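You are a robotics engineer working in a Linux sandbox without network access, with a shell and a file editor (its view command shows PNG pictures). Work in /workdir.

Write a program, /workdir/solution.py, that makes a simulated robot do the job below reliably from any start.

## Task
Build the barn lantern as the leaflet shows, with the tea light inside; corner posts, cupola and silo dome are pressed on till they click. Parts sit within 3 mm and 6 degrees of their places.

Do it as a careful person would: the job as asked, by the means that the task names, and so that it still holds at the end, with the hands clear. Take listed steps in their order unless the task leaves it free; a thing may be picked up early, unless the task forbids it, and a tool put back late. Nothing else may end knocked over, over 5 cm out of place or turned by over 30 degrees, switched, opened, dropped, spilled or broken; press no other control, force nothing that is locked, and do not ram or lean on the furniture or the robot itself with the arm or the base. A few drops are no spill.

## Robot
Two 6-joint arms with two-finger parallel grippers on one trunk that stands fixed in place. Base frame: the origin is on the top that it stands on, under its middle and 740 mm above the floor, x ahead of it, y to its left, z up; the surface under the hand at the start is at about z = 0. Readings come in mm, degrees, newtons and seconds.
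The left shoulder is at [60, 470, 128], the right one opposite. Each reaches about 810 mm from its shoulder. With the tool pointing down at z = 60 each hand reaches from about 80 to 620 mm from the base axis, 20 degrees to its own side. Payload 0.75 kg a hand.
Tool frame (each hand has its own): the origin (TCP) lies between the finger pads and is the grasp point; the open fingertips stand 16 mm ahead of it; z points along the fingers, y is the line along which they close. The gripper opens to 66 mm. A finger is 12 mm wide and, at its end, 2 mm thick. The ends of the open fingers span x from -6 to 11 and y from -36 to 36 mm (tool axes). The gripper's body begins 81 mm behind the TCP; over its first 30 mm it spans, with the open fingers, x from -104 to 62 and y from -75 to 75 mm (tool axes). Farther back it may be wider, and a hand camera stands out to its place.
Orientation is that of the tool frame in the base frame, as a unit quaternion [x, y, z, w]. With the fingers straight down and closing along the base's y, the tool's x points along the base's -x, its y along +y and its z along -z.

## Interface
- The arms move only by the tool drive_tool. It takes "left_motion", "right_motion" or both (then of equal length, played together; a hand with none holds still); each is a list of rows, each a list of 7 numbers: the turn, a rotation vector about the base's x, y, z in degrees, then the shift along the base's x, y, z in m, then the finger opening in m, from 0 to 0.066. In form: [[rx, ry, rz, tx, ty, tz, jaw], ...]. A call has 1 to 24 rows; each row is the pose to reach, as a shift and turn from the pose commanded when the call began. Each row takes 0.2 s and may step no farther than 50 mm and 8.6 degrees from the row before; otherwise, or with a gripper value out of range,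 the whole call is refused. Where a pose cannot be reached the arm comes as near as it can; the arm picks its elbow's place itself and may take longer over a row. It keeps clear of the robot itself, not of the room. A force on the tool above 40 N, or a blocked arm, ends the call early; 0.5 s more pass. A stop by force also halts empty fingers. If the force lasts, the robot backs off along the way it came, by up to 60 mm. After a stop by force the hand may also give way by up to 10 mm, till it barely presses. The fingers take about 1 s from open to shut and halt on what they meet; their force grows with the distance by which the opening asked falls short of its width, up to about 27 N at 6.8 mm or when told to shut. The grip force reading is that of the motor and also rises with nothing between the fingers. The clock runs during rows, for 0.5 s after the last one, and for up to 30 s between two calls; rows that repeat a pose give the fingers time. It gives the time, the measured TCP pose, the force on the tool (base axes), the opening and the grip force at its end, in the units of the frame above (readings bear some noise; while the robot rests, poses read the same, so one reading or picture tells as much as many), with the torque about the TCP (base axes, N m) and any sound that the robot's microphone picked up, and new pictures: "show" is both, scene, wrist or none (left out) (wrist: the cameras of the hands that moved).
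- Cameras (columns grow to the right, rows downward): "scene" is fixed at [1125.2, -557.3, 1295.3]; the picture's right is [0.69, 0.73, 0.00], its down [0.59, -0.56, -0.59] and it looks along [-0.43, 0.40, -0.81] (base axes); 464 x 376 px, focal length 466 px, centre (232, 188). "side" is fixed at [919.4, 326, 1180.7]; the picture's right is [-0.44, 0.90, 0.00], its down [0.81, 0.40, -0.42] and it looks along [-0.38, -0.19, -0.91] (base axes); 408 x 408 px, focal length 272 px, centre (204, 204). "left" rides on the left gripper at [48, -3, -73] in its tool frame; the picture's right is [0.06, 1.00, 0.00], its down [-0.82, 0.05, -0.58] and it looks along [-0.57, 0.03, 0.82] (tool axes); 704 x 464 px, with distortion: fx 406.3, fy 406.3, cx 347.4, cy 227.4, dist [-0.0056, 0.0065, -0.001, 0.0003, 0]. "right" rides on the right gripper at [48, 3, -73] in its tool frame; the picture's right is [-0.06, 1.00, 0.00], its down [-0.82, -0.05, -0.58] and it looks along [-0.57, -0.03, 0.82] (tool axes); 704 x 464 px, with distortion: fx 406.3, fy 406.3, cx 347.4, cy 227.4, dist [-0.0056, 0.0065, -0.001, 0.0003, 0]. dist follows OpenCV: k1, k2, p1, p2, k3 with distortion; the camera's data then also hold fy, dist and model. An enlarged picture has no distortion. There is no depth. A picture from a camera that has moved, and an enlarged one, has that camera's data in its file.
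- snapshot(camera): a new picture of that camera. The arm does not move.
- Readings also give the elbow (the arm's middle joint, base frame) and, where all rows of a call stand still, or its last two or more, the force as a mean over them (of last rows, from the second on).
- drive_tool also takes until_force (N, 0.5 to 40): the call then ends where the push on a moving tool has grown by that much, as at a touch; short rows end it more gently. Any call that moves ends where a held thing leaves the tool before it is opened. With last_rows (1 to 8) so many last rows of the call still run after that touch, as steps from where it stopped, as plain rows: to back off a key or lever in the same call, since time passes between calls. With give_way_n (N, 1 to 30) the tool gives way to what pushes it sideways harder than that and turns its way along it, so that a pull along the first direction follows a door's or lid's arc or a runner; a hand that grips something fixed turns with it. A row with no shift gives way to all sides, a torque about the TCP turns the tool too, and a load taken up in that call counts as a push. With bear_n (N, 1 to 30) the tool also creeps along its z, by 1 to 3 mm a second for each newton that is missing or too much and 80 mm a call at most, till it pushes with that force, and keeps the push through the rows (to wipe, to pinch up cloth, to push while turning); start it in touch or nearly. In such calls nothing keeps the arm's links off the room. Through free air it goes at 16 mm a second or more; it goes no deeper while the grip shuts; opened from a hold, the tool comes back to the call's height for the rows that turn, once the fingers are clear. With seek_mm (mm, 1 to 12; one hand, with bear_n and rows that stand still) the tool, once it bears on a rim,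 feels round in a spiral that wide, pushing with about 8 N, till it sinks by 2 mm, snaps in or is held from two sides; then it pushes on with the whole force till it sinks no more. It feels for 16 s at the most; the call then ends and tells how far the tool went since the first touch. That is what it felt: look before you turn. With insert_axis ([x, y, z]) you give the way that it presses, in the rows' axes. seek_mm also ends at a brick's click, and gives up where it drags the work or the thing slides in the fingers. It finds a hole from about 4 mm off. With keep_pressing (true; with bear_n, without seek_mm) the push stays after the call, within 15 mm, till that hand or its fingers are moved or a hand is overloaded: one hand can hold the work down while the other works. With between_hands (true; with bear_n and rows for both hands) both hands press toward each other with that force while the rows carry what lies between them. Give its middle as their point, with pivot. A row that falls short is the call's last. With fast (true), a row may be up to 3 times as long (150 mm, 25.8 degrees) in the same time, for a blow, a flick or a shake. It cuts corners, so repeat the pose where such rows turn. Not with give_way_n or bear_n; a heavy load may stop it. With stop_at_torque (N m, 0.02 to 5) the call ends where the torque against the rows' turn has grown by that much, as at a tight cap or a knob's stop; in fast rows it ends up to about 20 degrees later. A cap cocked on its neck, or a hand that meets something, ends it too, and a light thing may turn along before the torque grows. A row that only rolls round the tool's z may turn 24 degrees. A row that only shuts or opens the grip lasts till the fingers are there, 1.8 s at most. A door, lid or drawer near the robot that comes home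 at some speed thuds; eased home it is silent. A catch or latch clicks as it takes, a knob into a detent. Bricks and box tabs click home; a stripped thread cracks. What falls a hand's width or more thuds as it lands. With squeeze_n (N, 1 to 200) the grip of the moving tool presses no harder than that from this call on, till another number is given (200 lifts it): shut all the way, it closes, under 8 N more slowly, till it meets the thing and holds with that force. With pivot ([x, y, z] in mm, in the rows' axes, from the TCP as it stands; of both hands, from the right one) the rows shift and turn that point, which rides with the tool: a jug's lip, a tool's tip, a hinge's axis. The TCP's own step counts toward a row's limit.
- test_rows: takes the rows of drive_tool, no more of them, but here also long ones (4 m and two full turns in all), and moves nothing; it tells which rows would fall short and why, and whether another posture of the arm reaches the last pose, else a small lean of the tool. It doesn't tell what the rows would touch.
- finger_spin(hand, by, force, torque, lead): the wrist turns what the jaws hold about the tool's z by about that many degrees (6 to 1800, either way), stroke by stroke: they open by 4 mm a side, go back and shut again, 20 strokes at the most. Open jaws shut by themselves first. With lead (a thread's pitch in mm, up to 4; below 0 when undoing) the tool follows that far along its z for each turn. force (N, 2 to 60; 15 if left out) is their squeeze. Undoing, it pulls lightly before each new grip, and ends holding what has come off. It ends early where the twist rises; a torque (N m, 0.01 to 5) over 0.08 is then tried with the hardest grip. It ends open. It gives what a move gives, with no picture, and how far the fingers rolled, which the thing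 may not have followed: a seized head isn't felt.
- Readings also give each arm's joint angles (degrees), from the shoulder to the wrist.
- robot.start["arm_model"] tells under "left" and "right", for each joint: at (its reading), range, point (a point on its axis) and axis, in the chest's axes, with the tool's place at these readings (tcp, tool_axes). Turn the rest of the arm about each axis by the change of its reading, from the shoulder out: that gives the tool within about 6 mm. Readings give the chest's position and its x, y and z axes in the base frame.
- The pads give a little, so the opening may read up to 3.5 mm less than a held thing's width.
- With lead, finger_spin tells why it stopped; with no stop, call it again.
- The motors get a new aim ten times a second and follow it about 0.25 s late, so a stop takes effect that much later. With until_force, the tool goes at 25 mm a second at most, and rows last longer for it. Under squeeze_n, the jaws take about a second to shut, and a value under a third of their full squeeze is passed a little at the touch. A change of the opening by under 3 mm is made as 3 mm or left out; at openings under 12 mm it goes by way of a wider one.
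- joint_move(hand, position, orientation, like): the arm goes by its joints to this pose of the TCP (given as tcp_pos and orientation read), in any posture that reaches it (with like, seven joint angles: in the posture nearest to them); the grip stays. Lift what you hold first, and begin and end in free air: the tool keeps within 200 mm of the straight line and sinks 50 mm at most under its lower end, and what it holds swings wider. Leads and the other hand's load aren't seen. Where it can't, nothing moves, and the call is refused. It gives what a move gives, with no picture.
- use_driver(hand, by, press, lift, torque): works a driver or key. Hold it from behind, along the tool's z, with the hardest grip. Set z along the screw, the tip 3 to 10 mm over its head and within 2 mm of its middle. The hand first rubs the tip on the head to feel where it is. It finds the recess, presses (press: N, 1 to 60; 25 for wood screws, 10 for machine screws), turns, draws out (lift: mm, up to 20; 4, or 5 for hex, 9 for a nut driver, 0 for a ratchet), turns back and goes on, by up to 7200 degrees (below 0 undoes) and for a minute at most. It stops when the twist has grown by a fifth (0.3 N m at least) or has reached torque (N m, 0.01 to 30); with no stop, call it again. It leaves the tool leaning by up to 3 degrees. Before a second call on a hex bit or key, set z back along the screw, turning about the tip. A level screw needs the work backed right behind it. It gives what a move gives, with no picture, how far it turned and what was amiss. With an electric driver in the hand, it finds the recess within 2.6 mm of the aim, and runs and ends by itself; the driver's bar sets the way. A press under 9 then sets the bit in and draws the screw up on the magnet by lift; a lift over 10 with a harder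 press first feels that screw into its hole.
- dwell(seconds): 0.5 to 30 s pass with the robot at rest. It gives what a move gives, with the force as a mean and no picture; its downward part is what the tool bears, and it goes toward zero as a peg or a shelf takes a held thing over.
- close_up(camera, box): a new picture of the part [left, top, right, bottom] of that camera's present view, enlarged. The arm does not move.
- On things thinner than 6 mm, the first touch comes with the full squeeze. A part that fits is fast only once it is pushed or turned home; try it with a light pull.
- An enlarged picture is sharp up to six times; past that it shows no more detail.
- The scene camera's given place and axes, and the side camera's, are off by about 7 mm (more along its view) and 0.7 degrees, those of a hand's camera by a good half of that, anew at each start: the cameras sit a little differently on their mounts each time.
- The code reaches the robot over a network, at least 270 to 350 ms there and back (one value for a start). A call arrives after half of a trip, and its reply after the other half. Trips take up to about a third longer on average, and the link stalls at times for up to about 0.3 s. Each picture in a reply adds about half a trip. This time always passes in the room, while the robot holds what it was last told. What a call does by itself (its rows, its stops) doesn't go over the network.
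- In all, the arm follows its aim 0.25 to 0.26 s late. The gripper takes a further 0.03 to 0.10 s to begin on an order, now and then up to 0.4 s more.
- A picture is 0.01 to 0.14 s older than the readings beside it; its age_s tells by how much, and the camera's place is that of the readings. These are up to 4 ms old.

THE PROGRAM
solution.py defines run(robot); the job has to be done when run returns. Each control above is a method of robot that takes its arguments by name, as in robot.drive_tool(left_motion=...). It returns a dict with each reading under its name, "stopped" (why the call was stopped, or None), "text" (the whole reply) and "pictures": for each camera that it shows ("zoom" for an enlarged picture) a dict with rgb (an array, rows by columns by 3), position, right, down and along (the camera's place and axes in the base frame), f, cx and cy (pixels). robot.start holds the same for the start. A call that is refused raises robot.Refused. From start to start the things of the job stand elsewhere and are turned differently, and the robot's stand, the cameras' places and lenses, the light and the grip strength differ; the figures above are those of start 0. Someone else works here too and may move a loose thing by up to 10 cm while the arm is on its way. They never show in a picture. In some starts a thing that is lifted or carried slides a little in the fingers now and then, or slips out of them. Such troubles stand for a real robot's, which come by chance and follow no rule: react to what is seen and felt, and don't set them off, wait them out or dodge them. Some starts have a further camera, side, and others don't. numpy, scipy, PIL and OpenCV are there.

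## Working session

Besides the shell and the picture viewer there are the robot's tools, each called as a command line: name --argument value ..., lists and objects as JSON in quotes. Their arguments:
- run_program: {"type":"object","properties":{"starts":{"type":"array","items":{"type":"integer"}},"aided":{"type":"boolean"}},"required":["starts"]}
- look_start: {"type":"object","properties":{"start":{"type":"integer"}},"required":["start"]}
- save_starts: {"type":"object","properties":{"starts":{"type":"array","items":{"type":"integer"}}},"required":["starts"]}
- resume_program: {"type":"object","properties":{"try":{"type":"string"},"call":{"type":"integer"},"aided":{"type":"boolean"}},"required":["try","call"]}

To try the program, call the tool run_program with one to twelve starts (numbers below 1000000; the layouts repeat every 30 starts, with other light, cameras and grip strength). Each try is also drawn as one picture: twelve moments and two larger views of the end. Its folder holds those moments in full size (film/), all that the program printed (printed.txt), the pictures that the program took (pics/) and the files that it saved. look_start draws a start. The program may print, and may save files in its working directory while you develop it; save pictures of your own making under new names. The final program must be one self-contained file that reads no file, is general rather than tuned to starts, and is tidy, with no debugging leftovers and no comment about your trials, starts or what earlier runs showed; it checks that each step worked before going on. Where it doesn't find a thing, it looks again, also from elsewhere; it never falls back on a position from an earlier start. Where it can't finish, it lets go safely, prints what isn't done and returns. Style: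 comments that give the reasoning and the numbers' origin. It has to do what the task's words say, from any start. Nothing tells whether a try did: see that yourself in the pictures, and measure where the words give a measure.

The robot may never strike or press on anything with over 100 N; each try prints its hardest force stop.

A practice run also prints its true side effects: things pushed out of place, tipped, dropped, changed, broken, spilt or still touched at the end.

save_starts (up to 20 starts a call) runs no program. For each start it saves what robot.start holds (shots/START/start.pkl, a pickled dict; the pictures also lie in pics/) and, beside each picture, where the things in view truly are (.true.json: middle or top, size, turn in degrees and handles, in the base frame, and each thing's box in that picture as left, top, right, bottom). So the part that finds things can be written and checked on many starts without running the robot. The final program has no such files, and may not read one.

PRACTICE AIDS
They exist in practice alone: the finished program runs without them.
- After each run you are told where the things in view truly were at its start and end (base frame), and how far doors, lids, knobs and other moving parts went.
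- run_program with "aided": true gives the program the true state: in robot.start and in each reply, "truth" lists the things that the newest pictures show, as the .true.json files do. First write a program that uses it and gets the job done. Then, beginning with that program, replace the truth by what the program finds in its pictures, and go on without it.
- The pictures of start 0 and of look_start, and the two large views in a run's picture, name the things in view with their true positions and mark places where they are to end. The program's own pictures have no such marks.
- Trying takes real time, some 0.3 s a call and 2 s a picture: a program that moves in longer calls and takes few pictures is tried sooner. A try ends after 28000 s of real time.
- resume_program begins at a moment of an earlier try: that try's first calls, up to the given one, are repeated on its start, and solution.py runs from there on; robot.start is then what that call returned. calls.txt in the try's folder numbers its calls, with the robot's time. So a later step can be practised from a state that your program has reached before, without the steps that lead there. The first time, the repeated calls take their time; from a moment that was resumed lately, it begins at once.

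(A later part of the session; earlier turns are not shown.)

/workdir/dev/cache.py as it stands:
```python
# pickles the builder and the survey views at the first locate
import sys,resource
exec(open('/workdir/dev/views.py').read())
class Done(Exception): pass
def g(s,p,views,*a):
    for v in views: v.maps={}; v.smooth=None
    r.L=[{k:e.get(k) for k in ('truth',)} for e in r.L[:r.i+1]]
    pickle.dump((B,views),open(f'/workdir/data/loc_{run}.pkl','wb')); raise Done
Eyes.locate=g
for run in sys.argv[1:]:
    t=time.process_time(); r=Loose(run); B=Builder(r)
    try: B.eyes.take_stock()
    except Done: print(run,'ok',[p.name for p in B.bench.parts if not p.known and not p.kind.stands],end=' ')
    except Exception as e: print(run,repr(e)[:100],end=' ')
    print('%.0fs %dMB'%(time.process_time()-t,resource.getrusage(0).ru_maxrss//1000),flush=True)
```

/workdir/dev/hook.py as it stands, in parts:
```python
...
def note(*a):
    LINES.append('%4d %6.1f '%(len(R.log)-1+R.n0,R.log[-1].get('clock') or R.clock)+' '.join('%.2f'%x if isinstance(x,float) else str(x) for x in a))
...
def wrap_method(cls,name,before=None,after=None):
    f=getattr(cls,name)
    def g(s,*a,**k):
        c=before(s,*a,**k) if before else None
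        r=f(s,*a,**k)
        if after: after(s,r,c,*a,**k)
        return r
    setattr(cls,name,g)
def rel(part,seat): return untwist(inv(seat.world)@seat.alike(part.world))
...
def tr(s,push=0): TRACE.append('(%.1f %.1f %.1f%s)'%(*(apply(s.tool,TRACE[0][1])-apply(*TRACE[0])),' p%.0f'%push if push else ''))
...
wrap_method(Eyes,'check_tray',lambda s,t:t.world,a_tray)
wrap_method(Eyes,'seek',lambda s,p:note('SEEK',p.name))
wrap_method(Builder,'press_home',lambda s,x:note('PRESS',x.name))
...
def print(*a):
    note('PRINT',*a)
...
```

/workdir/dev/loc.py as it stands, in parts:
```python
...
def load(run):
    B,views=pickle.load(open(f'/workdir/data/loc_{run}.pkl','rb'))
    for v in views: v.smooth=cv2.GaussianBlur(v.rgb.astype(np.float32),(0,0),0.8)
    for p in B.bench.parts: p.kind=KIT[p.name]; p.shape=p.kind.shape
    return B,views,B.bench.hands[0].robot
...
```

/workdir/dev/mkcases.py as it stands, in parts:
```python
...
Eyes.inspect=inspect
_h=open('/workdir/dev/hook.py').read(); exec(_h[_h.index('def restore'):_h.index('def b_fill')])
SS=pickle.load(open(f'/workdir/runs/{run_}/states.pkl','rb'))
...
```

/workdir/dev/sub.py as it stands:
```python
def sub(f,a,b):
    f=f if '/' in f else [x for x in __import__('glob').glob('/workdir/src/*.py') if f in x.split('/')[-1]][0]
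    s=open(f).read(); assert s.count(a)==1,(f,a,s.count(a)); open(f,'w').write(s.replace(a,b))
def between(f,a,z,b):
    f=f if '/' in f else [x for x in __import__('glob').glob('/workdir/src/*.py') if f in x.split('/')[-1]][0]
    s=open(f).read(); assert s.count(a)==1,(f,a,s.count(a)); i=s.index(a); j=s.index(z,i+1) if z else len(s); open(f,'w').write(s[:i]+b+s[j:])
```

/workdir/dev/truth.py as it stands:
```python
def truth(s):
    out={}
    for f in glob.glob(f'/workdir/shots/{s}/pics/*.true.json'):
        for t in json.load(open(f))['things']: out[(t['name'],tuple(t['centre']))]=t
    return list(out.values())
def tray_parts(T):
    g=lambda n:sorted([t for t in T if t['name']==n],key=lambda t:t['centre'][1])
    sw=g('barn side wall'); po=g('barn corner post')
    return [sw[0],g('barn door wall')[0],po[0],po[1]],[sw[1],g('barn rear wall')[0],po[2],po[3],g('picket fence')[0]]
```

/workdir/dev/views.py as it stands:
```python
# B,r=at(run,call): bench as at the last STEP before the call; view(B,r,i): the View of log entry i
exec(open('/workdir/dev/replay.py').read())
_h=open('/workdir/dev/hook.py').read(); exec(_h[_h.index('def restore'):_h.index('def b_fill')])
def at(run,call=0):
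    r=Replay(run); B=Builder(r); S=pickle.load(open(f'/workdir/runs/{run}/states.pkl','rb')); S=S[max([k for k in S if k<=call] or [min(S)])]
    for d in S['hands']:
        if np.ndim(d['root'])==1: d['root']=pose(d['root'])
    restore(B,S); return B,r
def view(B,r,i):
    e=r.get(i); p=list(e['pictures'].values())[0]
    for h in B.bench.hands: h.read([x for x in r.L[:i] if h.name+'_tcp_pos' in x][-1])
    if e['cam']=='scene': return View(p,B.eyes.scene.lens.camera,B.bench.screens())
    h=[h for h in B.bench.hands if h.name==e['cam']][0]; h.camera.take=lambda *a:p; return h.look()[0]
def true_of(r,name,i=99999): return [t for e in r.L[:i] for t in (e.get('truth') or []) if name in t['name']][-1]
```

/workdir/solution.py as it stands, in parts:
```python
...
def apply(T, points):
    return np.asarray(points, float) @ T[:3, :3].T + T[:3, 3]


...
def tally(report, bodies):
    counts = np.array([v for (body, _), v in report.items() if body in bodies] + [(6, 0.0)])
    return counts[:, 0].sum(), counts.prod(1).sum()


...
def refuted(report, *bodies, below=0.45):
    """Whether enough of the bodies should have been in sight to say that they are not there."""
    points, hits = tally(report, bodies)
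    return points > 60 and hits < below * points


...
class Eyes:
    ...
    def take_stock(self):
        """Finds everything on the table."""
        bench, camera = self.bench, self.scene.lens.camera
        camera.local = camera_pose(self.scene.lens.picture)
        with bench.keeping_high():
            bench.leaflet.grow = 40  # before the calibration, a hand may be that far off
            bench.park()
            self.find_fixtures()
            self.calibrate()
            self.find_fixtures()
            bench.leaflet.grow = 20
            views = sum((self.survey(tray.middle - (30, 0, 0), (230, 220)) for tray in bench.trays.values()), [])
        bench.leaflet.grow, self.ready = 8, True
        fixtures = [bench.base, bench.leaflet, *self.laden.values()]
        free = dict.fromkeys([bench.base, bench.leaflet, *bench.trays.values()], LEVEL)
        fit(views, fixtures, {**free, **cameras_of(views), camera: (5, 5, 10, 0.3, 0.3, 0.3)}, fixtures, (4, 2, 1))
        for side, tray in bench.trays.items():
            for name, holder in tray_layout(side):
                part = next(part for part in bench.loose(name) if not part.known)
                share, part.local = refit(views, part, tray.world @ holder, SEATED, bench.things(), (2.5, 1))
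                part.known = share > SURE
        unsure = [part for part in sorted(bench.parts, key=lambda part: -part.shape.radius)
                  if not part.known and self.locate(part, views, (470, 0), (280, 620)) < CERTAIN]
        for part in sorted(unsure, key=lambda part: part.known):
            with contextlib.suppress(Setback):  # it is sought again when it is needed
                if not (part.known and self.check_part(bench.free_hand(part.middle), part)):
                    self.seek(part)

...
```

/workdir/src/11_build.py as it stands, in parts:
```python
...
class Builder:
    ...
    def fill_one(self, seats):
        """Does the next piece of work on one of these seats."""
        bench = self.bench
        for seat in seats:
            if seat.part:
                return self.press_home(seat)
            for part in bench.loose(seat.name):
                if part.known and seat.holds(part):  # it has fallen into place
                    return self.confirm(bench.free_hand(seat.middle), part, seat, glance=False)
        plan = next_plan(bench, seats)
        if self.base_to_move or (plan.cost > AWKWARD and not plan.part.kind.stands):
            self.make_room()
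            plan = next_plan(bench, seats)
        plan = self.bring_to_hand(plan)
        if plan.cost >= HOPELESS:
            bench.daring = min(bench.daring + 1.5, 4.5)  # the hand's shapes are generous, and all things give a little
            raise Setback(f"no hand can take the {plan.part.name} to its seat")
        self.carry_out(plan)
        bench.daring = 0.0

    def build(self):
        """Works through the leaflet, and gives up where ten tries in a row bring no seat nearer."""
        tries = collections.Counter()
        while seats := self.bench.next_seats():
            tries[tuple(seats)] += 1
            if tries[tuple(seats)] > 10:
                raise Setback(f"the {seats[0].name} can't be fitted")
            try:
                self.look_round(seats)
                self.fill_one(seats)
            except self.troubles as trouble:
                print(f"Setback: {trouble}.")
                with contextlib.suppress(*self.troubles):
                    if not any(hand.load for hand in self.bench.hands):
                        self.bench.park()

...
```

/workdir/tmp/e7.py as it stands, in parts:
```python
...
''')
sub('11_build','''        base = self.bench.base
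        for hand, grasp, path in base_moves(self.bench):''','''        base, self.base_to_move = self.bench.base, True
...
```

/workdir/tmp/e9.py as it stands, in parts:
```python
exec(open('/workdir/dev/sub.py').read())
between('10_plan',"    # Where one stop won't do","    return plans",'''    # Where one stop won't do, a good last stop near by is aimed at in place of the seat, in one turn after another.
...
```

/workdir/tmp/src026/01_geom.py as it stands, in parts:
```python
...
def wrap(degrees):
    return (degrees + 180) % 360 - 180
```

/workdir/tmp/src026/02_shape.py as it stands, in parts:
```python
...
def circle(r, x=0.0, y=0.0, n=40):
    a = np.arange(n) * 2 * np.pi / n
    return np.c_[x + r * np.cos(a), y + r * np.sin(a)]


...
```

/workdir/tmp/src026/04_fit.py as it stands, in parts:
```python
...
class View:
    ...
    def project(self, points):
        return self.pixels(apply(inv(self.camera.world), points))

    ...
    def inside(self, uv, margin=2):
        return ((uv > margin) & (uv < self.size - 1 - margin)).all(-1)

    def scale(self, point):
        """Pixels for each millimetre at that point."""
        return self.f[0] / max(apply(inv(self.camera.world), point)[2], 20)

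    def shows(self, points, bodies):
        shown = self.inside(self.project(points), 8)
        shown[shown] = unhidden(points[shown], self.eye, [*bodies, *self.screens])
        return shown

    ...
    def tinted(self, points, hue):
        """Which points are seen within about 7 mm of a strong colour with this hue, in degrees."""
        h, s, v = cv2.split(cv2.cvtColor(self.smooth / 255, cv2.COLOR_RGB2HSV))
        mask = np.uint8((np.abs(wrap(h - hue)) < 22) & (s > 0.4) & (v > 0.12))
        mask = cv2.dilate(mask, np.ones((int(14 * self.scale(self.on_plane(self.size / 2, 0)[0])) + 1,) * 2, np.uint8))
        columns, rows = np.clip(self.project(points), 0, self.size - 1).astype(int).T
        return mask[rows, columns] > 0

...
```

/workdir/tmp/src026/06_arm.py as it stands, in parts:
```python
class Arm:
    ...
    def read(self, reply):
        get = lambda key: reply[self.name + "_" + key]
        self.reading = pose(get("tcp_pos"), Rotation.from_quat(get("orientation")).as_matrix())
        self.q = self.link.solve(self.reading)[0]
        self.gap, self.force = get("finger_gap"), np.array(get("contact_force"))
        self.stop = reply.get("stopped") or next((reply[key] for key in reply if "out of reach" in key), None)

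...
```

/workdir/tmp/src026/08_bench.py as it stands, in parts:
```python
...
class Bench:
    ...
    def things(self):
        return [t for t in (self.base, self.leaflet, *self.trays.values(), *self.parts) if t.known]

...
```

```bash
cd /workdir && python3 - <<'E'
exec(open('dev/sub.py').read())
sub('11_build',"min(bench.daring + 1.5, 4.5)  # the hand's shapes are generous, and all things give a little","min(bench.daring + 1.5, 9)  # the hand's shapes are generous, and all things give a little")
sub('11_build',"where ten tries in a row","where twelve tries in a row")
sub('11_build',"tries[tuple(seats)] > 10","tries[tuple(seats)] > 12")
E
grep -nE "vane|SEEK|PRINT" runs/026_start70/notes.txt | cut -c1-200 | head -50; (OMP_NUM_THREADS=1 MIX=1 TH=4 python3 dev/sim.py 106 > tmp/sim106.txt 2>&1 &) ; OMP_NUM_THREADS=1 python3 dev/cache.py 026_start70
```

```text
4: 103  203.6   locate vane 0.76 [ 362. -139.   16.] err [  52.1 -448.1    1. ] tilt 1/0
8: 110  248.4   gauge vane FAILED ag 0.67 v4 t7 chg [0. 0. 0. 0. 0. 0.] err [  52.1 -448.1    1. ] tilt 1/0
9: 110  248.4   locate vane 0.00 [ 362. -139.   16.] err [  52.1 -448.1    1. ] tilt 1/0
10: 110  248.4 SEEK vane
11: 122  282.3   locate vane 0.00 [ 362. -139.   16.] err [  52.1 -448.1    1. ] tilt 1/0
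12: 148  331.1   locate vane 0.79 [ 493. -304.   20.] err [ 182.7 -613.4    5.1] tilt 3/0
13: 155  360.8   gauge vane FAILED ag 0.53 v4 t7 chg [ 0.  0. -0.  0.  0.  0.] err [ 182.7 -613.4    5.1] tilt 3/0
14: 155  360.8   locate vane 0.87 [ 481. -308.   23.] err [ 171.3 -617.1    7.8] tilt 3/0
15: 155  360.8   gauge vane  ag 0.92 v4 t2 chg [ 0.  -0.3  0.2 -0.   0.  -0. ] err [ 171.3 -617.4    8. ] tilt 3/0
17: 163  385.3 stock tea light:err [ 0.1  2.5 -0.5] tilt 0/0 roof:err [-0.7  2.1 -0.5] tilt 0/0 cupola:err [-3.1  0.9 -0.2] tilt 76/77 vane:err [ 171.3 -617.4    8. ] tilt 3/0 silo:err [-3.6  1.2 -0.7
164:1010 1768.6 STEP vane 1
165:1020 1787.5   gauge vane FAILED ag 0.48 v4 t7 chg [-0.  0.  0.  0.  0.  0.] err [ 171.3 -617.4    8. ] tilt 3/0
166:1020 1787.5   locate vane 0.00 [ 481. -308.   23.] err [ 171.3 -617.4    8. ] tilt 3/0
167:1020 1787.5 PRINT Setback: the vane is no longer where it was.
168:1022 1800.7 STEP vane 1
169:1024 1800.7 SEEK vane
170:1034 1818.3   locate vane 0.73 [ 464. -360.    9.] err [ 154.5 -669.3   -5.6] tilt 10/0
171:1040 1835.2   gauge vane FAILED ag 0.41 v4 t7 chg [0. 0. 0. 0. 0. 0.] err [ 154.5 -669.3   -5.6] tilt 10/0
172:1040 1835.2   locate vane 0.00 [ 464. -360.    9.] err [ 154.5 -669.3   -5.6] tilt 10/0
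173:1040 1835.2   locate vane 0.00 [ 464. -360.    9.] err [ 154.5 -669.3   -5.6] tilt 10/0
174:1068 1897.8   locate vane 0.70 [ 484. -305.   21.] err [ 173.6 -614.4    5.6] tilt 4/0
175:1075 1939.9   gauge vane FAILED ag 0.41 v4 t7 chg [ 0. -0. -0.  0.  0.  0.] err [ 173.6 -614.4    5.6] tilt 4/0
176:1075 1939.9   locate vane 0.00 [ 484. -305.   21.] err [ 173.6 -614.4    5.6] tilt 4/0
177:1075 1939.9   locate vane 0.72 [ 537. -178.   19.] err [ 227.4 -487.3    4. ] tilt 8/0
178:1082 1986.3   gauge vane FAILED ag 0.29 v4 t7 chg [0. 0. 0. 0. 0. 0.] err [ 227.4 -487.3    4. ] tilt 8/0
179:1082 1986.3   locate vane 0.00 [ 537. -178.   19.] err [ 227.4 -487.3    4. ] tilt 8/0
180:1082 1986.3   locate vane 0.00 [ 537. -178.   19.] err [ 227.4 -487.3    4. ] tilt 8/0
181:1111 2079.1   locate vane 0.89 [307. 310.  16.] err [-2.9  1.1  0.5] tilt 1/0
182:1118 2094.7   gauge vane  ag 0.89 v4 t2 chg [ 0.2  0.   0.  -0.8 -0.2 -0.1] err [-2.7  1.1  0.6] tilt 0/0
183:1125 2107.0   gauge vane  ag 0.89 v4 t2 chg [-0.1 -0.2 -0.1  0.   0.  -0. ] err [-2.9  0.9  0.5] tilt 0/0
184:1125 2107.0 CARRY vane left cost 2.11 slant 10 from [307. 310.  16.] to [355. 300.  15.] DETOUR
185:1134 2129.0   picked vane gap 41.10 off [0.6 0.3 0.2]
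186:1147 2154.5   gauge vane  ag 0.86 v6 t7 chg [ 0.1  1.3 -2.1 -7.6  0.2 -2.3] err [-3.2  2.1  0.5] tilt 8/7 seat [ 2.2  0.  24.6  0.3 -7.6  1.2] base [0. 0. 0.]
187:1152 2159.4   gauge vane  ag 0.86 v4 t2 chg [ 0.1  0.3 -0.1 -0.1 -0.1  0. ] err [-3.6  1.1  0.7] tilt 0/1 seat [-0.4  0.9 12.8 -0.1  0.1  0. ] base [0. 0. 0.]
190:1164 2169.9   gauge vane  ag 0.86 v4 t5 chg [-0.2  0.1  0.1 -0.6  0.3 -0.3] err [-3.   2.   0.1] tilt 1/1 seat [-0.9  1.2  0.1  0.7 -0.3 -0.3] base [0. 0. 0.]
191:1177 2201.3   gauge vane  ag 0.80 v4 t7 chg [ 0.7 -0.7  0.5  0.6 -0.  -0.9] err [-3.3  1.1  0.9] tilt 0/0
192:1177 2201.3 CARRY vane left cost 1.63 slant 30 from [357. 298.  16.] to [405. -11. 173.] 
193:1186 2223.7   picked vane gap 2.90 off [ 0.4 -0.1  0. ]
194:1198 2249.6   gauge vane  ag 0.85 v6 t7 chg [-0.2  0.3 -0.1  0.4 -0.2 -0.1] err [-1.8  1.7 -0.1] tilt 1/1 seat [ 0.5 -0.7 24.8 -0.6  0.5 -0.1] base [-0.3 -0.2 -0.2]
195:1203 2255.4   gauge vane  ag 0.86 v4 t2 chg [-0.3 -0.  -0.   0.  -0.1  0.2] err [-1.8  1.4 -0.2] tilt 0/1 seat [ 0.7  0.4 15.9  0.3  0.3 -0.1] base [-0.   0.1  0. ]
198:1216 2267.0   gauge vane  ag 0.83 v4 t7 chg [-0.  -0.1 -0.1  0.   0.3 -0. ] err [-2.   1.4 -0.3] tilt 0/0 seat [-0.6  0.6 -0.1 -0.  -0.   0.3] base [-0.1  0.4  0.1]
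199:1223 2276.1   gauge vane  ag 0.84 v4 t7 chg [-0.9 -0.2 -0.5 -0.4  0.   0.5] err [-2.3  1.6 -0.3] tilt 0/0 seat [-0.5  0.4 -0.2  0.2 -0.4  0.8] base [0.3 0.2 0.1]
200:1223 2276.1 DONE vane [-0.5  0.4 -0.2  0.2 -0.4  0.8]
240:1441 2637.1   gauge vane  ag 0.83 v4 t7 chg [ 0.2 -0.9  0.3  0.  -0.5  0.1] err [-2.3  1.5  0. ] tilt 1/0 seat [-0.3  0.6 -0.3  0.3 -0.1  1.2] base [-0.8 -0.4  0. ]
241:1441 2637.1 DONE vane [-0.3  0.6 -0.3  0.3 -0.1  1.2]
026_start70 ok [] 19s 230MB
```

```bash
cd /workdir && cat > tmp/v70.py <<'E'
import os; os.environ['LIB']='1'
exec(open('/workdir/dev/loc.py').read())
B,views,r=load('026_start70')
p=[p for p in B.bench.parts if p.name=='vane'][0]
at_=np.array([[307,310,16.]])
ims=[]
for v in views:
    uv=v.project(at_)[0]
    sh=v.shows(at_,[t for t in B.bench.things()])[0]
    h,s,val=cv2.split(cv2.cvtColor(v.smooth/255,cv2.COLOR_RGB2HSV))
    mask=(np.abs(wrap(h-207))<22)&(s>0.4)&(val>0.12)
    print(uv.round(),sh,v.tinted(at_,207)[0],'scale %.2f'%v.scale(at_[0]),'mask%.3f'%mask.mean())
    im=v.rgb.copy(); im2=im.copy(); im2[mask]=(255,0,255)
    o=np.zeros((464,704,3),'u1'); o[:im.shape[0],:im.shape[1]]=(im//2+im2//2)[:464,:704]
    if v.inside(uv): cv2.circle(o,tuple(int(a) for a in uv),40,(255,255,0),1)
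    ims.append(cv2.resize(o,(470,310)))
while len(ims)%4: ims.append(ims[0]*0)
cv2.imwrite('tmp/v70.png',np.vstack([np.hstack(ims[i:i+4]) for i in range(0,len(ims),4)])[...,::-1])
E
OMP_NUM_THREADS=1 python3 tmp/v70.py; cat tmp/sim106.txt | cut -c1-250
```

```text
[1010.  -97.] False False scale 1.06 mask0.000
[794. 102.] False False scale 1.03 mask0.000
[ 861. -536.] False False scale 1.57 mask0.000
[ 155457. -332326.] False False scale 20.32 mask0.000
[ -97929. -385440.] False False scale 20.32 mask0.000
[-375. -878.] False False scale 2.05 mask0.000
[352. -17.] False False scale 0.56 mask0.000
[567.  51.] True False scale 1.64 mask0.000
[324. -56.] False False scale 1.66 mask0.000
[ 697. -154.] False False scale 1.93 mask0.000
[797. -10.] False False scale 1.89 mask0.000
[2129. -528.] False False scale 4.54 mask0.000
[1058.  171.] False False scale 1.91 mask0.000
[101. 129.] True False scale 0.74 mask0.000
```

View /workdir/tmp/v70.png

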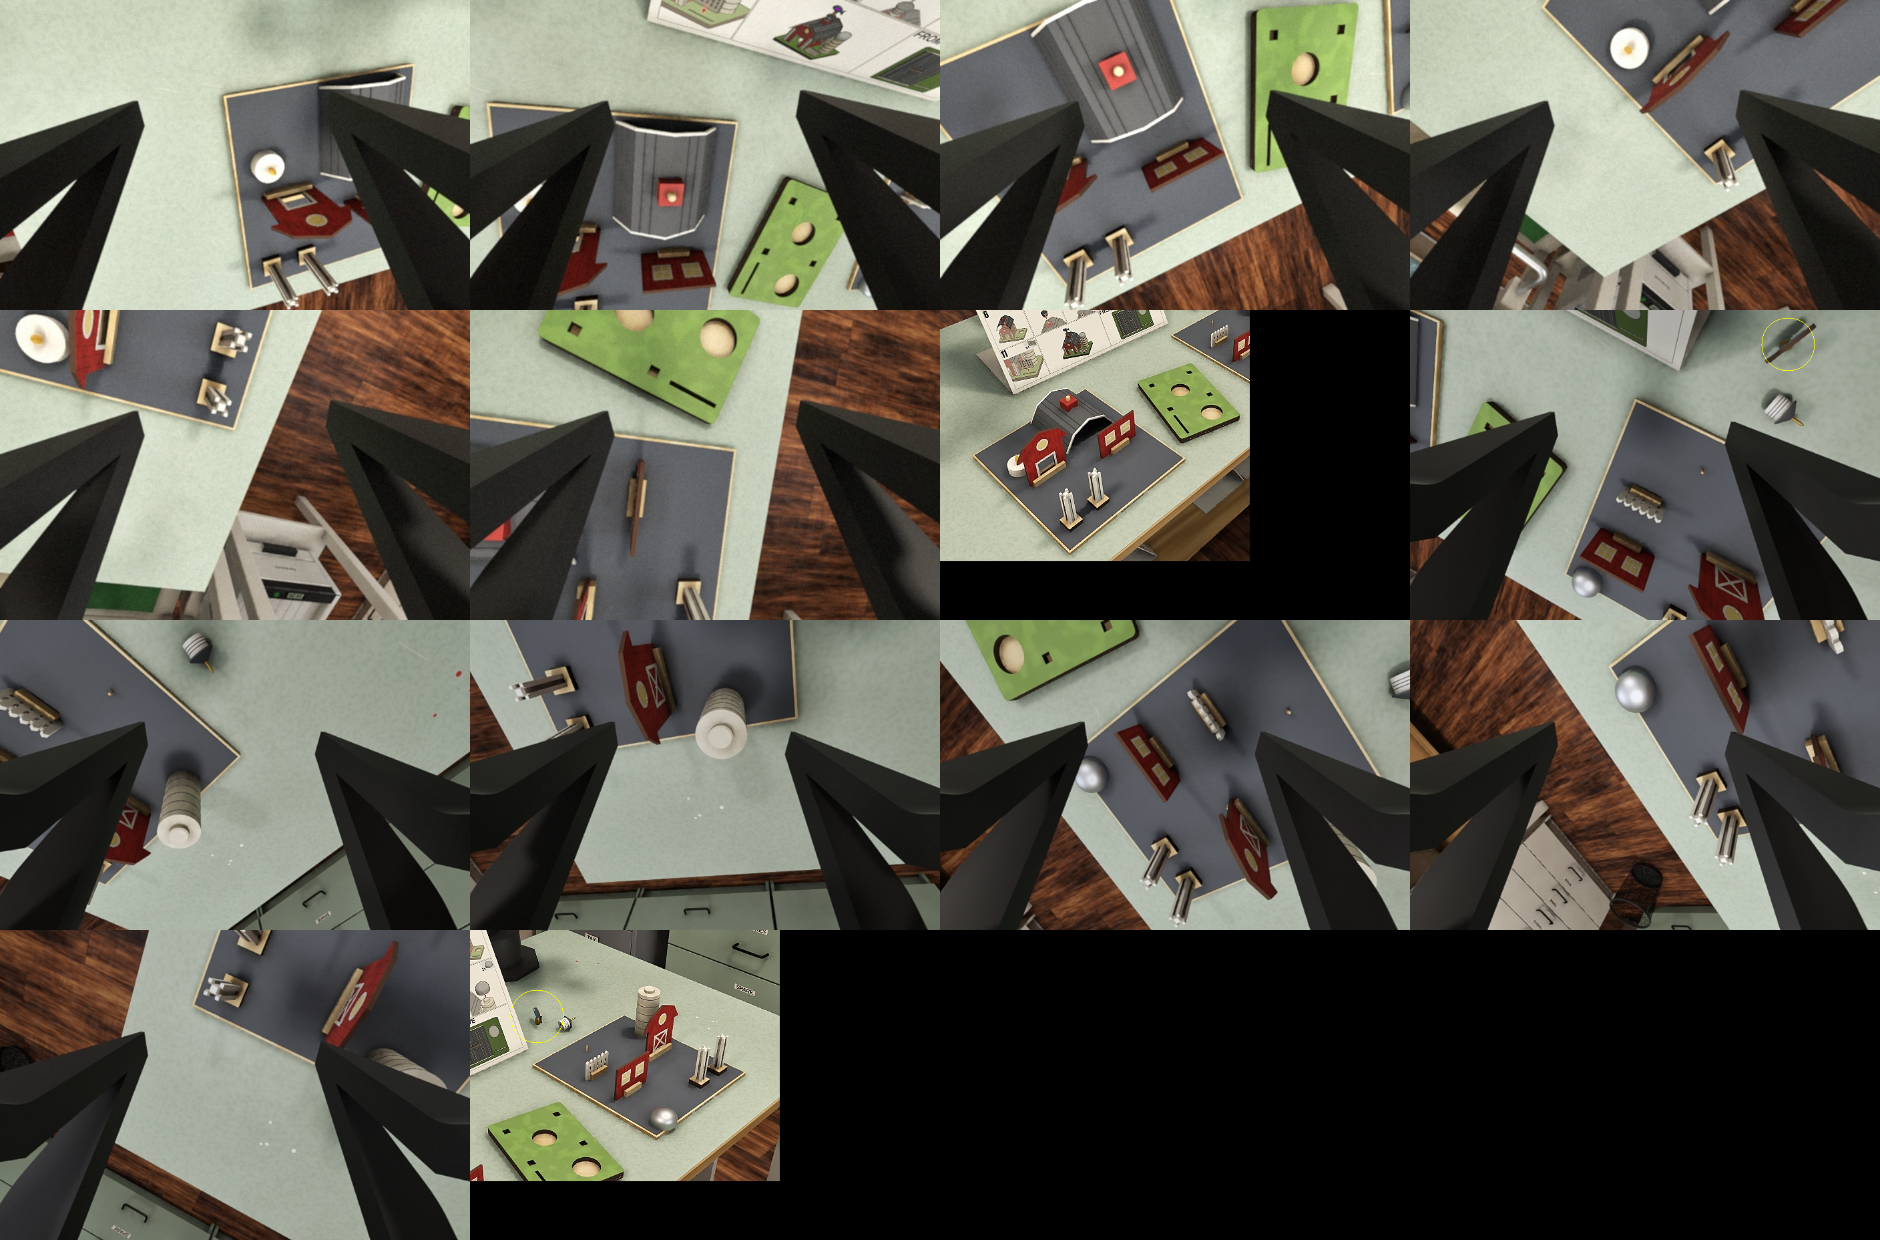

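```bash
cd /workdir && cat > tmp/where.py <<'E'
import json,glob,numpy as np
from collections import defaultdict
D=defaultdict(list)
for s in range(20):
    T={}
    for f in glob.glob(f'shots/{s}/**/*.true.json',recursive=True):
        d=json.load(open(f)); d=d if isinstance(d,list) else d.get('things',d)
        for t in d: T[(t['name'],tuple(np.round(t.get('centre',t.get('middle',[0])))))]=t
    trays=[np.array(k[1]) for k in T if 'tray' in k[0]]
    for (n,c) in T:
        if any(w in n for w in('vane','cupola','dome','tea','silo','roof')):
            c=np.array(c); tr=min(trays,key=lambda t:np.linalg.norm(t-c))
            D[n].append((int(c[0]-tr[0]),int((c[1]-tr[1])*np.sign(tr[1]))))
    D['tray']+=[tuple(int(a) for a in t[:2]) for t in trays]
for n in D: print(n,len(D[n]),D[n])
E
python3 tmp/where.py; sed -n '/def viewpoints/,/return/p' src/07_hand.py; cat tmp/sim106.txt | cut -c1-300
```

```text
    def viewpoints(self, point, distances, elevations):
        """Postures that show a point between the open fingers: joint angles, their cost and the camera's place."""
        holds = np.array([turn("z", 90 + roll) @ shift(0, 0, -d) @ turn("x", nod) @ inv(self.mount.local)
                          for roll in steps(75, 25) for d in distances for nod in (-14, 0, 14)])
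        sights = np.array([pose(point) @ turn("z", a) @ turn("y", 90 + e)
                           for a in range(0, 360, 15) for e in elevations])
        T = (sights[:, None] @ holds).reshape(-1, 4, 4)
        cost = self.strain(T) + np.resize([0, 0.2, 0.7], len(T))
        T = T[cost < 2]
        return self.solve(T)[0], cost[cost < 2], (T @ self.mount.local)[:, :3, 3]Traceback (most recent call last):
  File "/workdir/tmp/where.py", line 12, in <module>
    c=np.array(c); tr=min(trays,key=lambda t:np.linalg.norm(t-c))
                      ~~~^^^^^^^^^^^^^^^^^^^^^^^^^^^^^^^^^^^^^^^^
ValueError: min() iterable argument is empty
```

```bash
cd /workdir && ls shots/0 shots/0/* data | head -40; sed -n 1,30p dev/fake.py
```

```text
shots/0/start.pkl

data:
cal0.pkl
cal1.pkl
cal_019_start1.pkl
cal_019_start10.pkl
cal_019_start11.pkl
cal_019_start12.pkl
cal_019_start13.pkl
cal_019_start2.pkl
cal_019_start3.pkl
cal_019_start4.pkl
cal_019_start6.pkl
cal_019_start8.pkl
cal_019_start9.pkl
cases
loc_019_start1.pkl
loc_019_start10.pkl
loc_019_start10b.pkl
loc_019_start11.pkl
loc_019_start11b.pkl
loc_019_start12.pkl
loc_019_start12b.pkl
loc_019_start13.pkl
loc_019_start13b.pkl
loc_019_start1b.pkl
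loc_019_start2.pkl
loc_019_start2b.pkl
loc_019_start3.pkl
loc_019_start3b.pkl
loc_019_start4.pkl
loc_019_start4b.pkl
loc_019_start6.pkl
loc_019_start6b.pkl
loc_019_start8.pkl
loc_019_start8b.pkl
loc_019_start9.pkl
loc_019_start9b.pkl
loc_022_start13.pkl
exec(open('/workdir/dev/lib.py').read()); exec(open('/workdir/dev/truth.py').read())
NAMES={'barn rear wall':'rear wall','led tea light':'tea light','barn silo':'silo','barn door wall':'door wall','barn cupola':'cupola','picket fence':'fence','fish weather vane':'vane','barn side wall':'side wall','silo dome':'dome','barn corner post':'post','barn roof':'roof'}
class FakeRobot:
    Refused=ValueError
    def __init__(s,n): s.start=pickle.load(open(f'/workdir/shots/{n}/start.pkl','rb'))
def fake_bench(n,seed=0):
    rng=np.random.default_rng(seed*100+n); r=FakeRobot(n); b=Bench(r); T=truth(n)
    for h in b.hands: h.q=h.rest.copy(); h.frame.local=h.tool
    t=[t for t in T if 'base' in t['name']][0]; b.base.local=flat(*t['centre'][:2],0,t['yaw']); b.base.known=True
    for side,ts in zip((-1,1),tray_parts(T)):
        w=ts[0]; b.trays[side].local=flat(*w['centre'][:2],FELT,w['yaw'])@inv(tray_layout(side)[0][1]); b.trays[side].known=True
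    for t in T:
        if t['name'] in NAMES:
            p=[p for p in b.parts if p.name==NAMES[t['name']] and not p.known][0]; p.known=True
            R=turn('z',t['yaw']+180*(p.name=='vane'))
            if t['tilt']>2: R=turn('z',rng.uniform(0,360))@turn('x' if p.name=='vane' else 'y',t['tilt']) if p.name!='roof' else R
            p.local=pose(t['centre'])@R@pose(-p.shape.middle)
    p=r.start['pictures']['scene']; v=View(p,Frame(camera_pose(p))); fl=[15,15,.01,.01,.01,5]
    e=search([v],b.base,[turn('z',yaw_of(b.base.local))],b.base.local[:3,3]+lattice(steps(60,6),steps(60,6),[0]),fl,[],6)[0][2][:3,3]-b.base.local[:3,3]
    b.leaflet.local=pose(-e)@search([v],b.leaflet,[turn('z',y) for y in steps(30,3)],lattice(290+steps(130,7),steps(220,7),[0]),fl,[],6,250)[0][2]; b.leaflet.known=True
    if os.environ.get('MIX'):
        REL=pickle.load(open('/workdir/data/rel.pkl','rb'))
        loose=[p for p in b.parts if p.kind.stands]
        for p in loose: p.known=False
        for p in sorted(loose,key=lambda p:-p.shape.radius):
            keep=p.local; tray=b.trays[-1 if p.name in('roof','tea light') else 1]
            for _ in range(3000):
                c=apply(tray.world,REL[p.name][rng.integers(20)]+rng.normal(0,15,3)); c[2]=b.ground(c[None])[0]
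                p.local=pose(c)@resting(p.shape,turn('z',rng.uniform(0,360))@p.kind.rests[int(p.name=='cupola')])
                if 240<c[0]<690 and separation([p],[t for t in b.things() if t not in b.trays.values()])>{'tea light':19,'dome':24}.get(p.name,13) and separation([p],b.flats())>-.5 and np.ptp(b.ground(apply(p.world,p.shape.corners)))==0: break
```

```bash
cd /workdir && cat > tmp/where.py <<'E'
import pickle,numpy as np
REL=pickle.load(open('/workdir/data/rel.pkl','rb'))
for n in REL: print(n,[tuple(int(a) for a in c[:2]) for c in REL[n]])
E
python3 tmp/where.py; ls data | grep loc_ | tr '\n' ' '; cat tmp/sim106.txt | cut -c1-300
```

```text
tea light [(40, -80), (157, -29), (59, -59), (123, 60), (107, 29), (81, 48), (41, -27), (37, -82), (74, 91), (109, 62), (-51, -87), (83, 126), (133, 21), (-54, 143), (126, 110), (125, 41), (44, -27), (157, -34), (140, 38), (93, 21)]
roof [(-93, 21), (-78, 46), (-76, 83), (-78, 47), (-62, 74), (-87, 85), (-64, 86), (-78, 47), (-78, 46), (-96, -86), (-78, 46), (-78, 46), (-77, 46), (-77, 46), (-105, -67), (-76, 90), (-83, -31), (-78, 47), (-77, 46), (-89, 5)]
cupola [(-166, 26), (-163, 37), (-161, -58), (-137, -150), (-135, -48), (-185, 14), (-174, -42), (-134, -39), (-160, -105), (-122, -98), (-508, -367), (-172, -30), (-136, -37), (-152, -97), (-204, 16), (-133, -86), (-97, -38), (-158, -39), (-170, -67), (-161, -79)]
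vane [(-258, -32), (-149, -155), (-106, -104), (-178, -17), (-134, -147), (-158, -93), (-157, -147), (-205, 29), (-156, -60), (-184, 37), (-250, -14), (-103, -110), (-476, -273), (-205, 30), (-106, -127), (-184, 31), (-175, 35), (-101, -106), (-183, 57), (-139, -133)]
silo [(-48, 35), (-61, 36), (43, 90), (-71, 76), (-88, 126), (-78, 118), (-90, 33), (-90, 25), (-60, 79), (-133, 117), (-66, 102), (-102, 52), (63, 84), (-104, 36), (-73, 111), (-87, 78), (-32, 198), (45, 25), (71, -4), (-60, 111)]
dome [(130, -60), (151, -119), (131, -27), (82, -83), (131, -42), (148, -111), (153, -110), (142, -131), (127, -143), (154, -88), (128, -93), (135, -70), (151, -91), (156, -19), (100, -38), (135, -71), (134, -29), (116, -58), (149, -126), (96, -40)]
loc_019_start1.pkl loc_019_start10.pkl loc_019_start10b.pkl loc_019_start11.pkl loc_019_start11b.pkl loc_019_start12.pkl loc_019_start12b.pkl loc_019_start13.pkl loc_019_start13b.pkl loc_019_start1b.pkl loc_019_start2.pkl loc_019_start2b.pkl loc_019_start3.pkl loc_019_start3b.pkl loc_019_start4.pkl loc_019_start4b.pkl loc_019_start6.pkl loc_019_start6b.pkl loc_019_start8.pkl loc_019_start8b.pkl loc_019_start9.pkl loc_019_start9b.pkl loc_022_start13.pkl loc_022_start14.pkl loc_022_start16.pkl loc_022_start19.pkl loc_022_start4.pkl loc_022_start6.pkl loc_023_start11.pkl loc_023_start17.pkl loc_023_start18.pkl loc_023_start3.pkl loc_023_start30.pkl loc_023_start35.pkl loc_023_start37.pkl loc_023_start9.pkl loc_026_start70.pkl 
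```

```bash
cd /workdir && python3 - <<'E'
exec(open('dev/sub.py').read())
sub('09_eyes',"tray.middle - (30, 0, 0), (230, 220))","tray.middle - (45, 0, 0), (250, 220))")
sub('/workdir/dev/hook.py',"wrap_method(Eyes,'seek',","wrap_method(Builder,'aim_at',None,lambda s,r,c,h,p:note('  aim',p.name,(apply(r,p.shape.middle)-p.middle).round(1),'pts %d %.2f'%AIM[0]))\nAIM=[(0,0)]\n_refuted=refuted\ndef refuted(rep,*b,**k):\n    if k.get('below')==0.5: n,h=tally(rep,b); AIM[0]=(n,h/n)\n    return _refuted(rep,*b,**k)\nwrap_method(Eyes,'seek',")
E
./build.sh dev/hook.py; rm -rf tmp/src027; cp -r src tmp/src027; python3 -c "import ast;ast.parse(open('solution.py').read())"; sleep 60; cat tmp/sim106.txt | cut -c1-400; cat src/07_hand.py
```

```text
2436 solution.py


# ----------------------------------------------------------------------------
# Hands: an arm with its body and camera, which finds its way among the things
# ----------------------------------------------------------------------------

class Setback(Exception):
    """Something didn't go as planned; a fresh look and another try may help."""


def separation(these, those, enough=30.0):
    """The least distance between two sets of bodies, less what they are grown by."""
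    least, those = enough, [(b, inv(b.world)) for b in those]
    for a in these:
        A = a.world
        for b, back in those:
            T, spare = back @ A, a.grow + b.grow
            reach = (np.abs(T[:3, :3]) @ (a.shape.high - a.shape.low) + b.shape.high - b.shape.low) / 2
            if (np.abs(apply(T, a.shape.middle) - b.shape.middle) - reach).max() - spare < least:
                least = min(least, b.shape.distance(apply(T, a.shape.cloud)).min() - spare,
                            a.shape.distance(apply(inv(T), b.shape.cloud)).min() - spare)
    return least


def gripper(tool, gap):
    """The two fingers and the palm on a tool frame."""
    return [Frame(shift(0, side * gap / 2, 0), tool, FINGERS[side], 0.5) for side in (-1, 1)] + [
        Frame(np.eye(4), tool, PALM, 3)]


def cramped(q):
    """Whether the hand would come near its own arm in these postures."""
    return (q[..., 2] > 150) | (q[..., 1] < -55)


class Camera:
    def __init__(self, robot, name, frame):
        self.robot, self.name = robot, name
        self.lens = View(robot.start["pictures"][name], frame)

    def take(self, point=None, half=0.0):
        """A new picture: all of it, or enlarged to show half mm on every side of a point."""
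        share = 1 if point is None else max(2 * half * self.lens.scale(point) / self.lens.size[1], 1 / 6)
        if share > 0.8:
            return self.robot.snapshot(camera=self.name)["pictures"][self.name]
        size = np.round(self.lens.size * share)
        corner = np.clip(np.round(self.lens.project([point])[0] - size / 2), 0, self.lens.size - size)
        box = [int(edge) for edge in (*corner, *(corner + size))]
        return self.robot.close_up(camera=self.name, box=box)["pictures"]["zoom"]


class Hand(Arm):
    PACE = np.array([3.5, 3.5, 4.5, 7, 7, 7])  # degrees a row; about 180 mm a second at the tool
    MARGIN = 25.0                              # at that pace it strays from its way by up to 15 mm

    def __init__(self, robot, name, bench):
        self.frame, self.bench, self.load, self.shunned = Frame(np.eye(4)), bench, None, []
        super().__init__(robot, name)
        self.told_mount = inv(self.reading) @ camera_pose(robot.start["pictures"][name])
        self.mount = Frame(self.told_mount, self.frame)
        self.camera = Camera(robot, name, self.mount)
        # Above its own side of the table, where it hides nothing and is in nobody's way.
        self.rest = self.solve(shift(330, 1.1 * self.link.shoulder[1], 280) @ turn("y", 180))[0]

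    def read(self, reply):
        super().read(reply)
        self.frame.local = self.tool
        self.bench.clicked |= any(word in str(reply.get("heard")) for word in ("snap", "click"))

    def play(self, aims, **options):
        """As the arm's, but a stop or a lost load is a setback."""
        stop = None if super().play(aims, **options) else self.stop
        if stop and self.load:
            super().play([self.link.solve(self.aim)[0]] * 6)  # time for empty fingers to shut
        if self.load and self.gap < 1.5:
            part = self.drop_load()
            fall = apply(part.world, part.shape.cloud)[:, 2].min() - self.bench.ground(part.middle[None])[0]
            part.local, part.doubted = shift(0, 0, -max(fall, 0)) @ part.local, True
            raise Setback(f"the {part.name} has slipped out of the {self.name} hand")
        if stop:
            raise Setback(f"the {self.name} arm has stopped: {stop}")

    def sink(self, home, at, pushes, until=-2.5):
        """Leads a point of the tool straight down toward its place at the pose home, or to a height above that.

        Whenever it doesn't get on, the next of the pushes is used. It ends at a click. Returns the height left.
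        """
        height = lambda: (apply(self.tool, at) - apply(home, at))[2]
        for push in pushes:
            while (before := height()) > until and not self.bench.clicked:
                step = 2 if before < until + 14 else 6
                self.straight(shift(0, 0, before - step) @ home, 3, push=push)
                if before - height() < 0.7:
                    break
        return height()

    @contextlib.contextmanager
    def trying(self, T):
        """If the work at this tool pose ends in a setback, later plans shun the pose."""
        self.shunned.append(T)
        yield
        self.shunned.pop()

    def drop_load(self):
        part, self.load = self.load, None
        part.put(part.world)
        return part

    def bodies(self, q=None, gap=None):
        """The arm's pieces, and what it carries, as they stand now or would at q."""
        q = self.q if q is None else q
        shoulder, elbow, _, tool = (self.root @ T for T in self.link.links(q + self.offsets))
        load = [Frame(tool @ self.load.local, None, self.load.shape)] if self.load else []
        return [*gripper(Frame(tool), self.gap if gap is None else gap),
                Frame(elbow, None, FOREARM, 4), Frame(shoulder, None, UPPER_ARM, 4), *load]

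    def clearance(self, q, gap=None, ignore=(), enough=30.0):
        things = [body for body in self.bench.obstacles() if body not in ignore]
        if self.other not in ignore:
            things += [Frame(body.world, None, body.shape, body.grow + 10) for body in self.other.bodies()]
        return separation(self.bodies(q, gap), things, enough)

    def strain(self, T):
        """How awkward these tool poses are for the arm: 0 is easy, infinite is out of reach."""
        q, room = self.solve(T)
        cost = (np.clip(10 - room, 0, None) / 8) ** 2 + (q[..., 3] / 85) ** 4
        behind = np.abs(q[..., 0]) > 88  # there the robot's trunk stands
        return np.where((room < 1.5) | (np.abs(q[..., 3]) > 110) | cramped(q) | behind, np.inf, cost)

    def way_out(self, q, gap):
        """Short straight steps from a tight spot to where the hand is free. The list begins with q."""
        T, first = self.place(q), self.clearance(q, gap)
        back, inward = -T[:3, 2], unit((self.link.shoulder - T[:3, 3]) * (1, 1, 0))
        ways = [(min(first, self.MARGIN), [q])]
        for direction in (UP, back, UP + back, 2 * UP + inward, UP + 2 * inward) if first < self.MARGIN else ():
            path, room = [q], first
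            while len(path) < 12 and room < self.MARGIN:
                P = pose(12 * len(path) * unit(direction)) @ T
                path = path + [self.solve(P)[0]]
                room, before = self.clearance(path[-1], gap), room
                if self.strain(P) == np.inf or room < min(first, before, 12) - 1.5:
                    break
                ways.append((min(room, self.MARGIN), path))
        return max(ways, key=lambda way: way[0] - len(way[1]) / 2)[1]

    def route(self, goal):
        """Joint angles along a free way to goal: out of a tight spot, over raised points if need be, and in."""
        def raised(q, up, back):
            lift = pose(apply(turn("z", q[0]), (-back, 0, up)))
            return np.r_[q[0], self.link.solve(lift @ self.link.tool(q))[0][1:3], q[3:]]

        gap = max(self.gap, self.jaw)
        if self.clearance(goal, gap) < -3:
            return None
        way_out, way_in = self.way_out(self.q, gap), self.way_out(goal, gap)[::-1]
        ends = way_out[-1], way_in[0]
        first, last = (self.clearance(q, gap) for q in ends)
        lifts = [None, (50, 0), (30, 80), (100, 40), (90, 150), (170, 110), (170, 220)]
        ways = [[ends[0], *[raised(q, *lift) for q, lift in zip(ends, pair) if lift], ends[1]]
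                for pair in itertools.product(lifts, lifts)]
        ways = [way for way in ways if not any(map(cramped, way[1:-1]))]
        rows = lambda way: np.r_[0, np.cumsum(np.abs(np.diff(way, axis=0) / self.PACE).max(1))]
        for margin, way in itertools.product((self.MARGIN, 12), sorted(ways, key=lambda way: rows(way)[-1])):
            marks = rows(way) * self.MARGIN / margin  # a narrow way is taken more slowly
            n = int(marks[-1]) + 3
            pace = np.minimum(np.minimum(np.arange(n), np.arange(n)[::-1]) + 1, 3)  # eased at both ends
            at = np.cumsum(pace) / pace.sum() * marks[-1]
            path = np.array([np.interp(at, marks, joint) for joint in np.transpose(way)]).T
            # Near its ends a way need only be as free as they are.
            need = np.minimum(margin, np.minimum(first + 3 * at, last + 3 * (marks[-1] - at))) - 2
            if path[:, 2].min() > min(25, self.q[2] - 1) and all(
                    self.clearance(q, gap, enough=least) >= least for q, least in zip(path, need)):
                return [*way_out[1:], *path, *way_in[1:]]
        return None

    def travel(self, goal):
        """Goes to these joint angles; the other hand makes way if it has to."""
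        path = self.route(goal)
        if path is None and (aside := self.other.route(self.other.rest)):
            self.other.follow(aside)
            path = self.route(goal)
        if path is None:
            raise Setback(f"the {self.name} hand finds no free way")
        self.learnt *= 0.5  # it holds only in part for another posture
        self.follow(path)

    def park(self):
        if np.abs(self.q - self.rest).max() > 5:
            self.travel(self.rest)
        if not self.aim_known:
            self.find_aim()

    def look(self, point=None, halves=(0.0,)):
        """Views from this hand. Their camera hangs on a frame of its own, the tool as it stood then."""
        pictures = [self.camera.take(point, half) for half in halves]
        self.q = self.link.solve(camera_pose(pictures[-1]) @ inv(self.told_mount))[0]
        self.frame.local = self.tool
        camera = Frame(self.mount.local, Frame(self.tool))
        return [View(picture, camera, self.bench.screens()) for picture in pictures]

    def viewpoints(self, point, distances, elevations):
        """Postures that show a point between the open fingers: joint angles, their cost and the camera's place."""
        holds = np.array([turn("z", 90 + roll) @ shift(0, 0, -d) @ turn("x", nod) @ inv(self.mount.local)
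                          for roll in steps(75, 25) for d in distances for nod in (-14, 0, 14)])
        sights = np.array([pose(point) @ turn("z", a) @ turn("y", 90 + e)
                           for a in range(0, 360, 15) for e in elevations])
        T = (sights[:, None] @ holds).reshape(-1, 4, 4)
        cost = self.strain(T) + np.resize([0, 0.2, 0.7], len(T))
        T = T[cost < 2]
        return self.solve(T)[0], cost[cost < 2], (T @ self.mount.local)[:, :3, 3]
```

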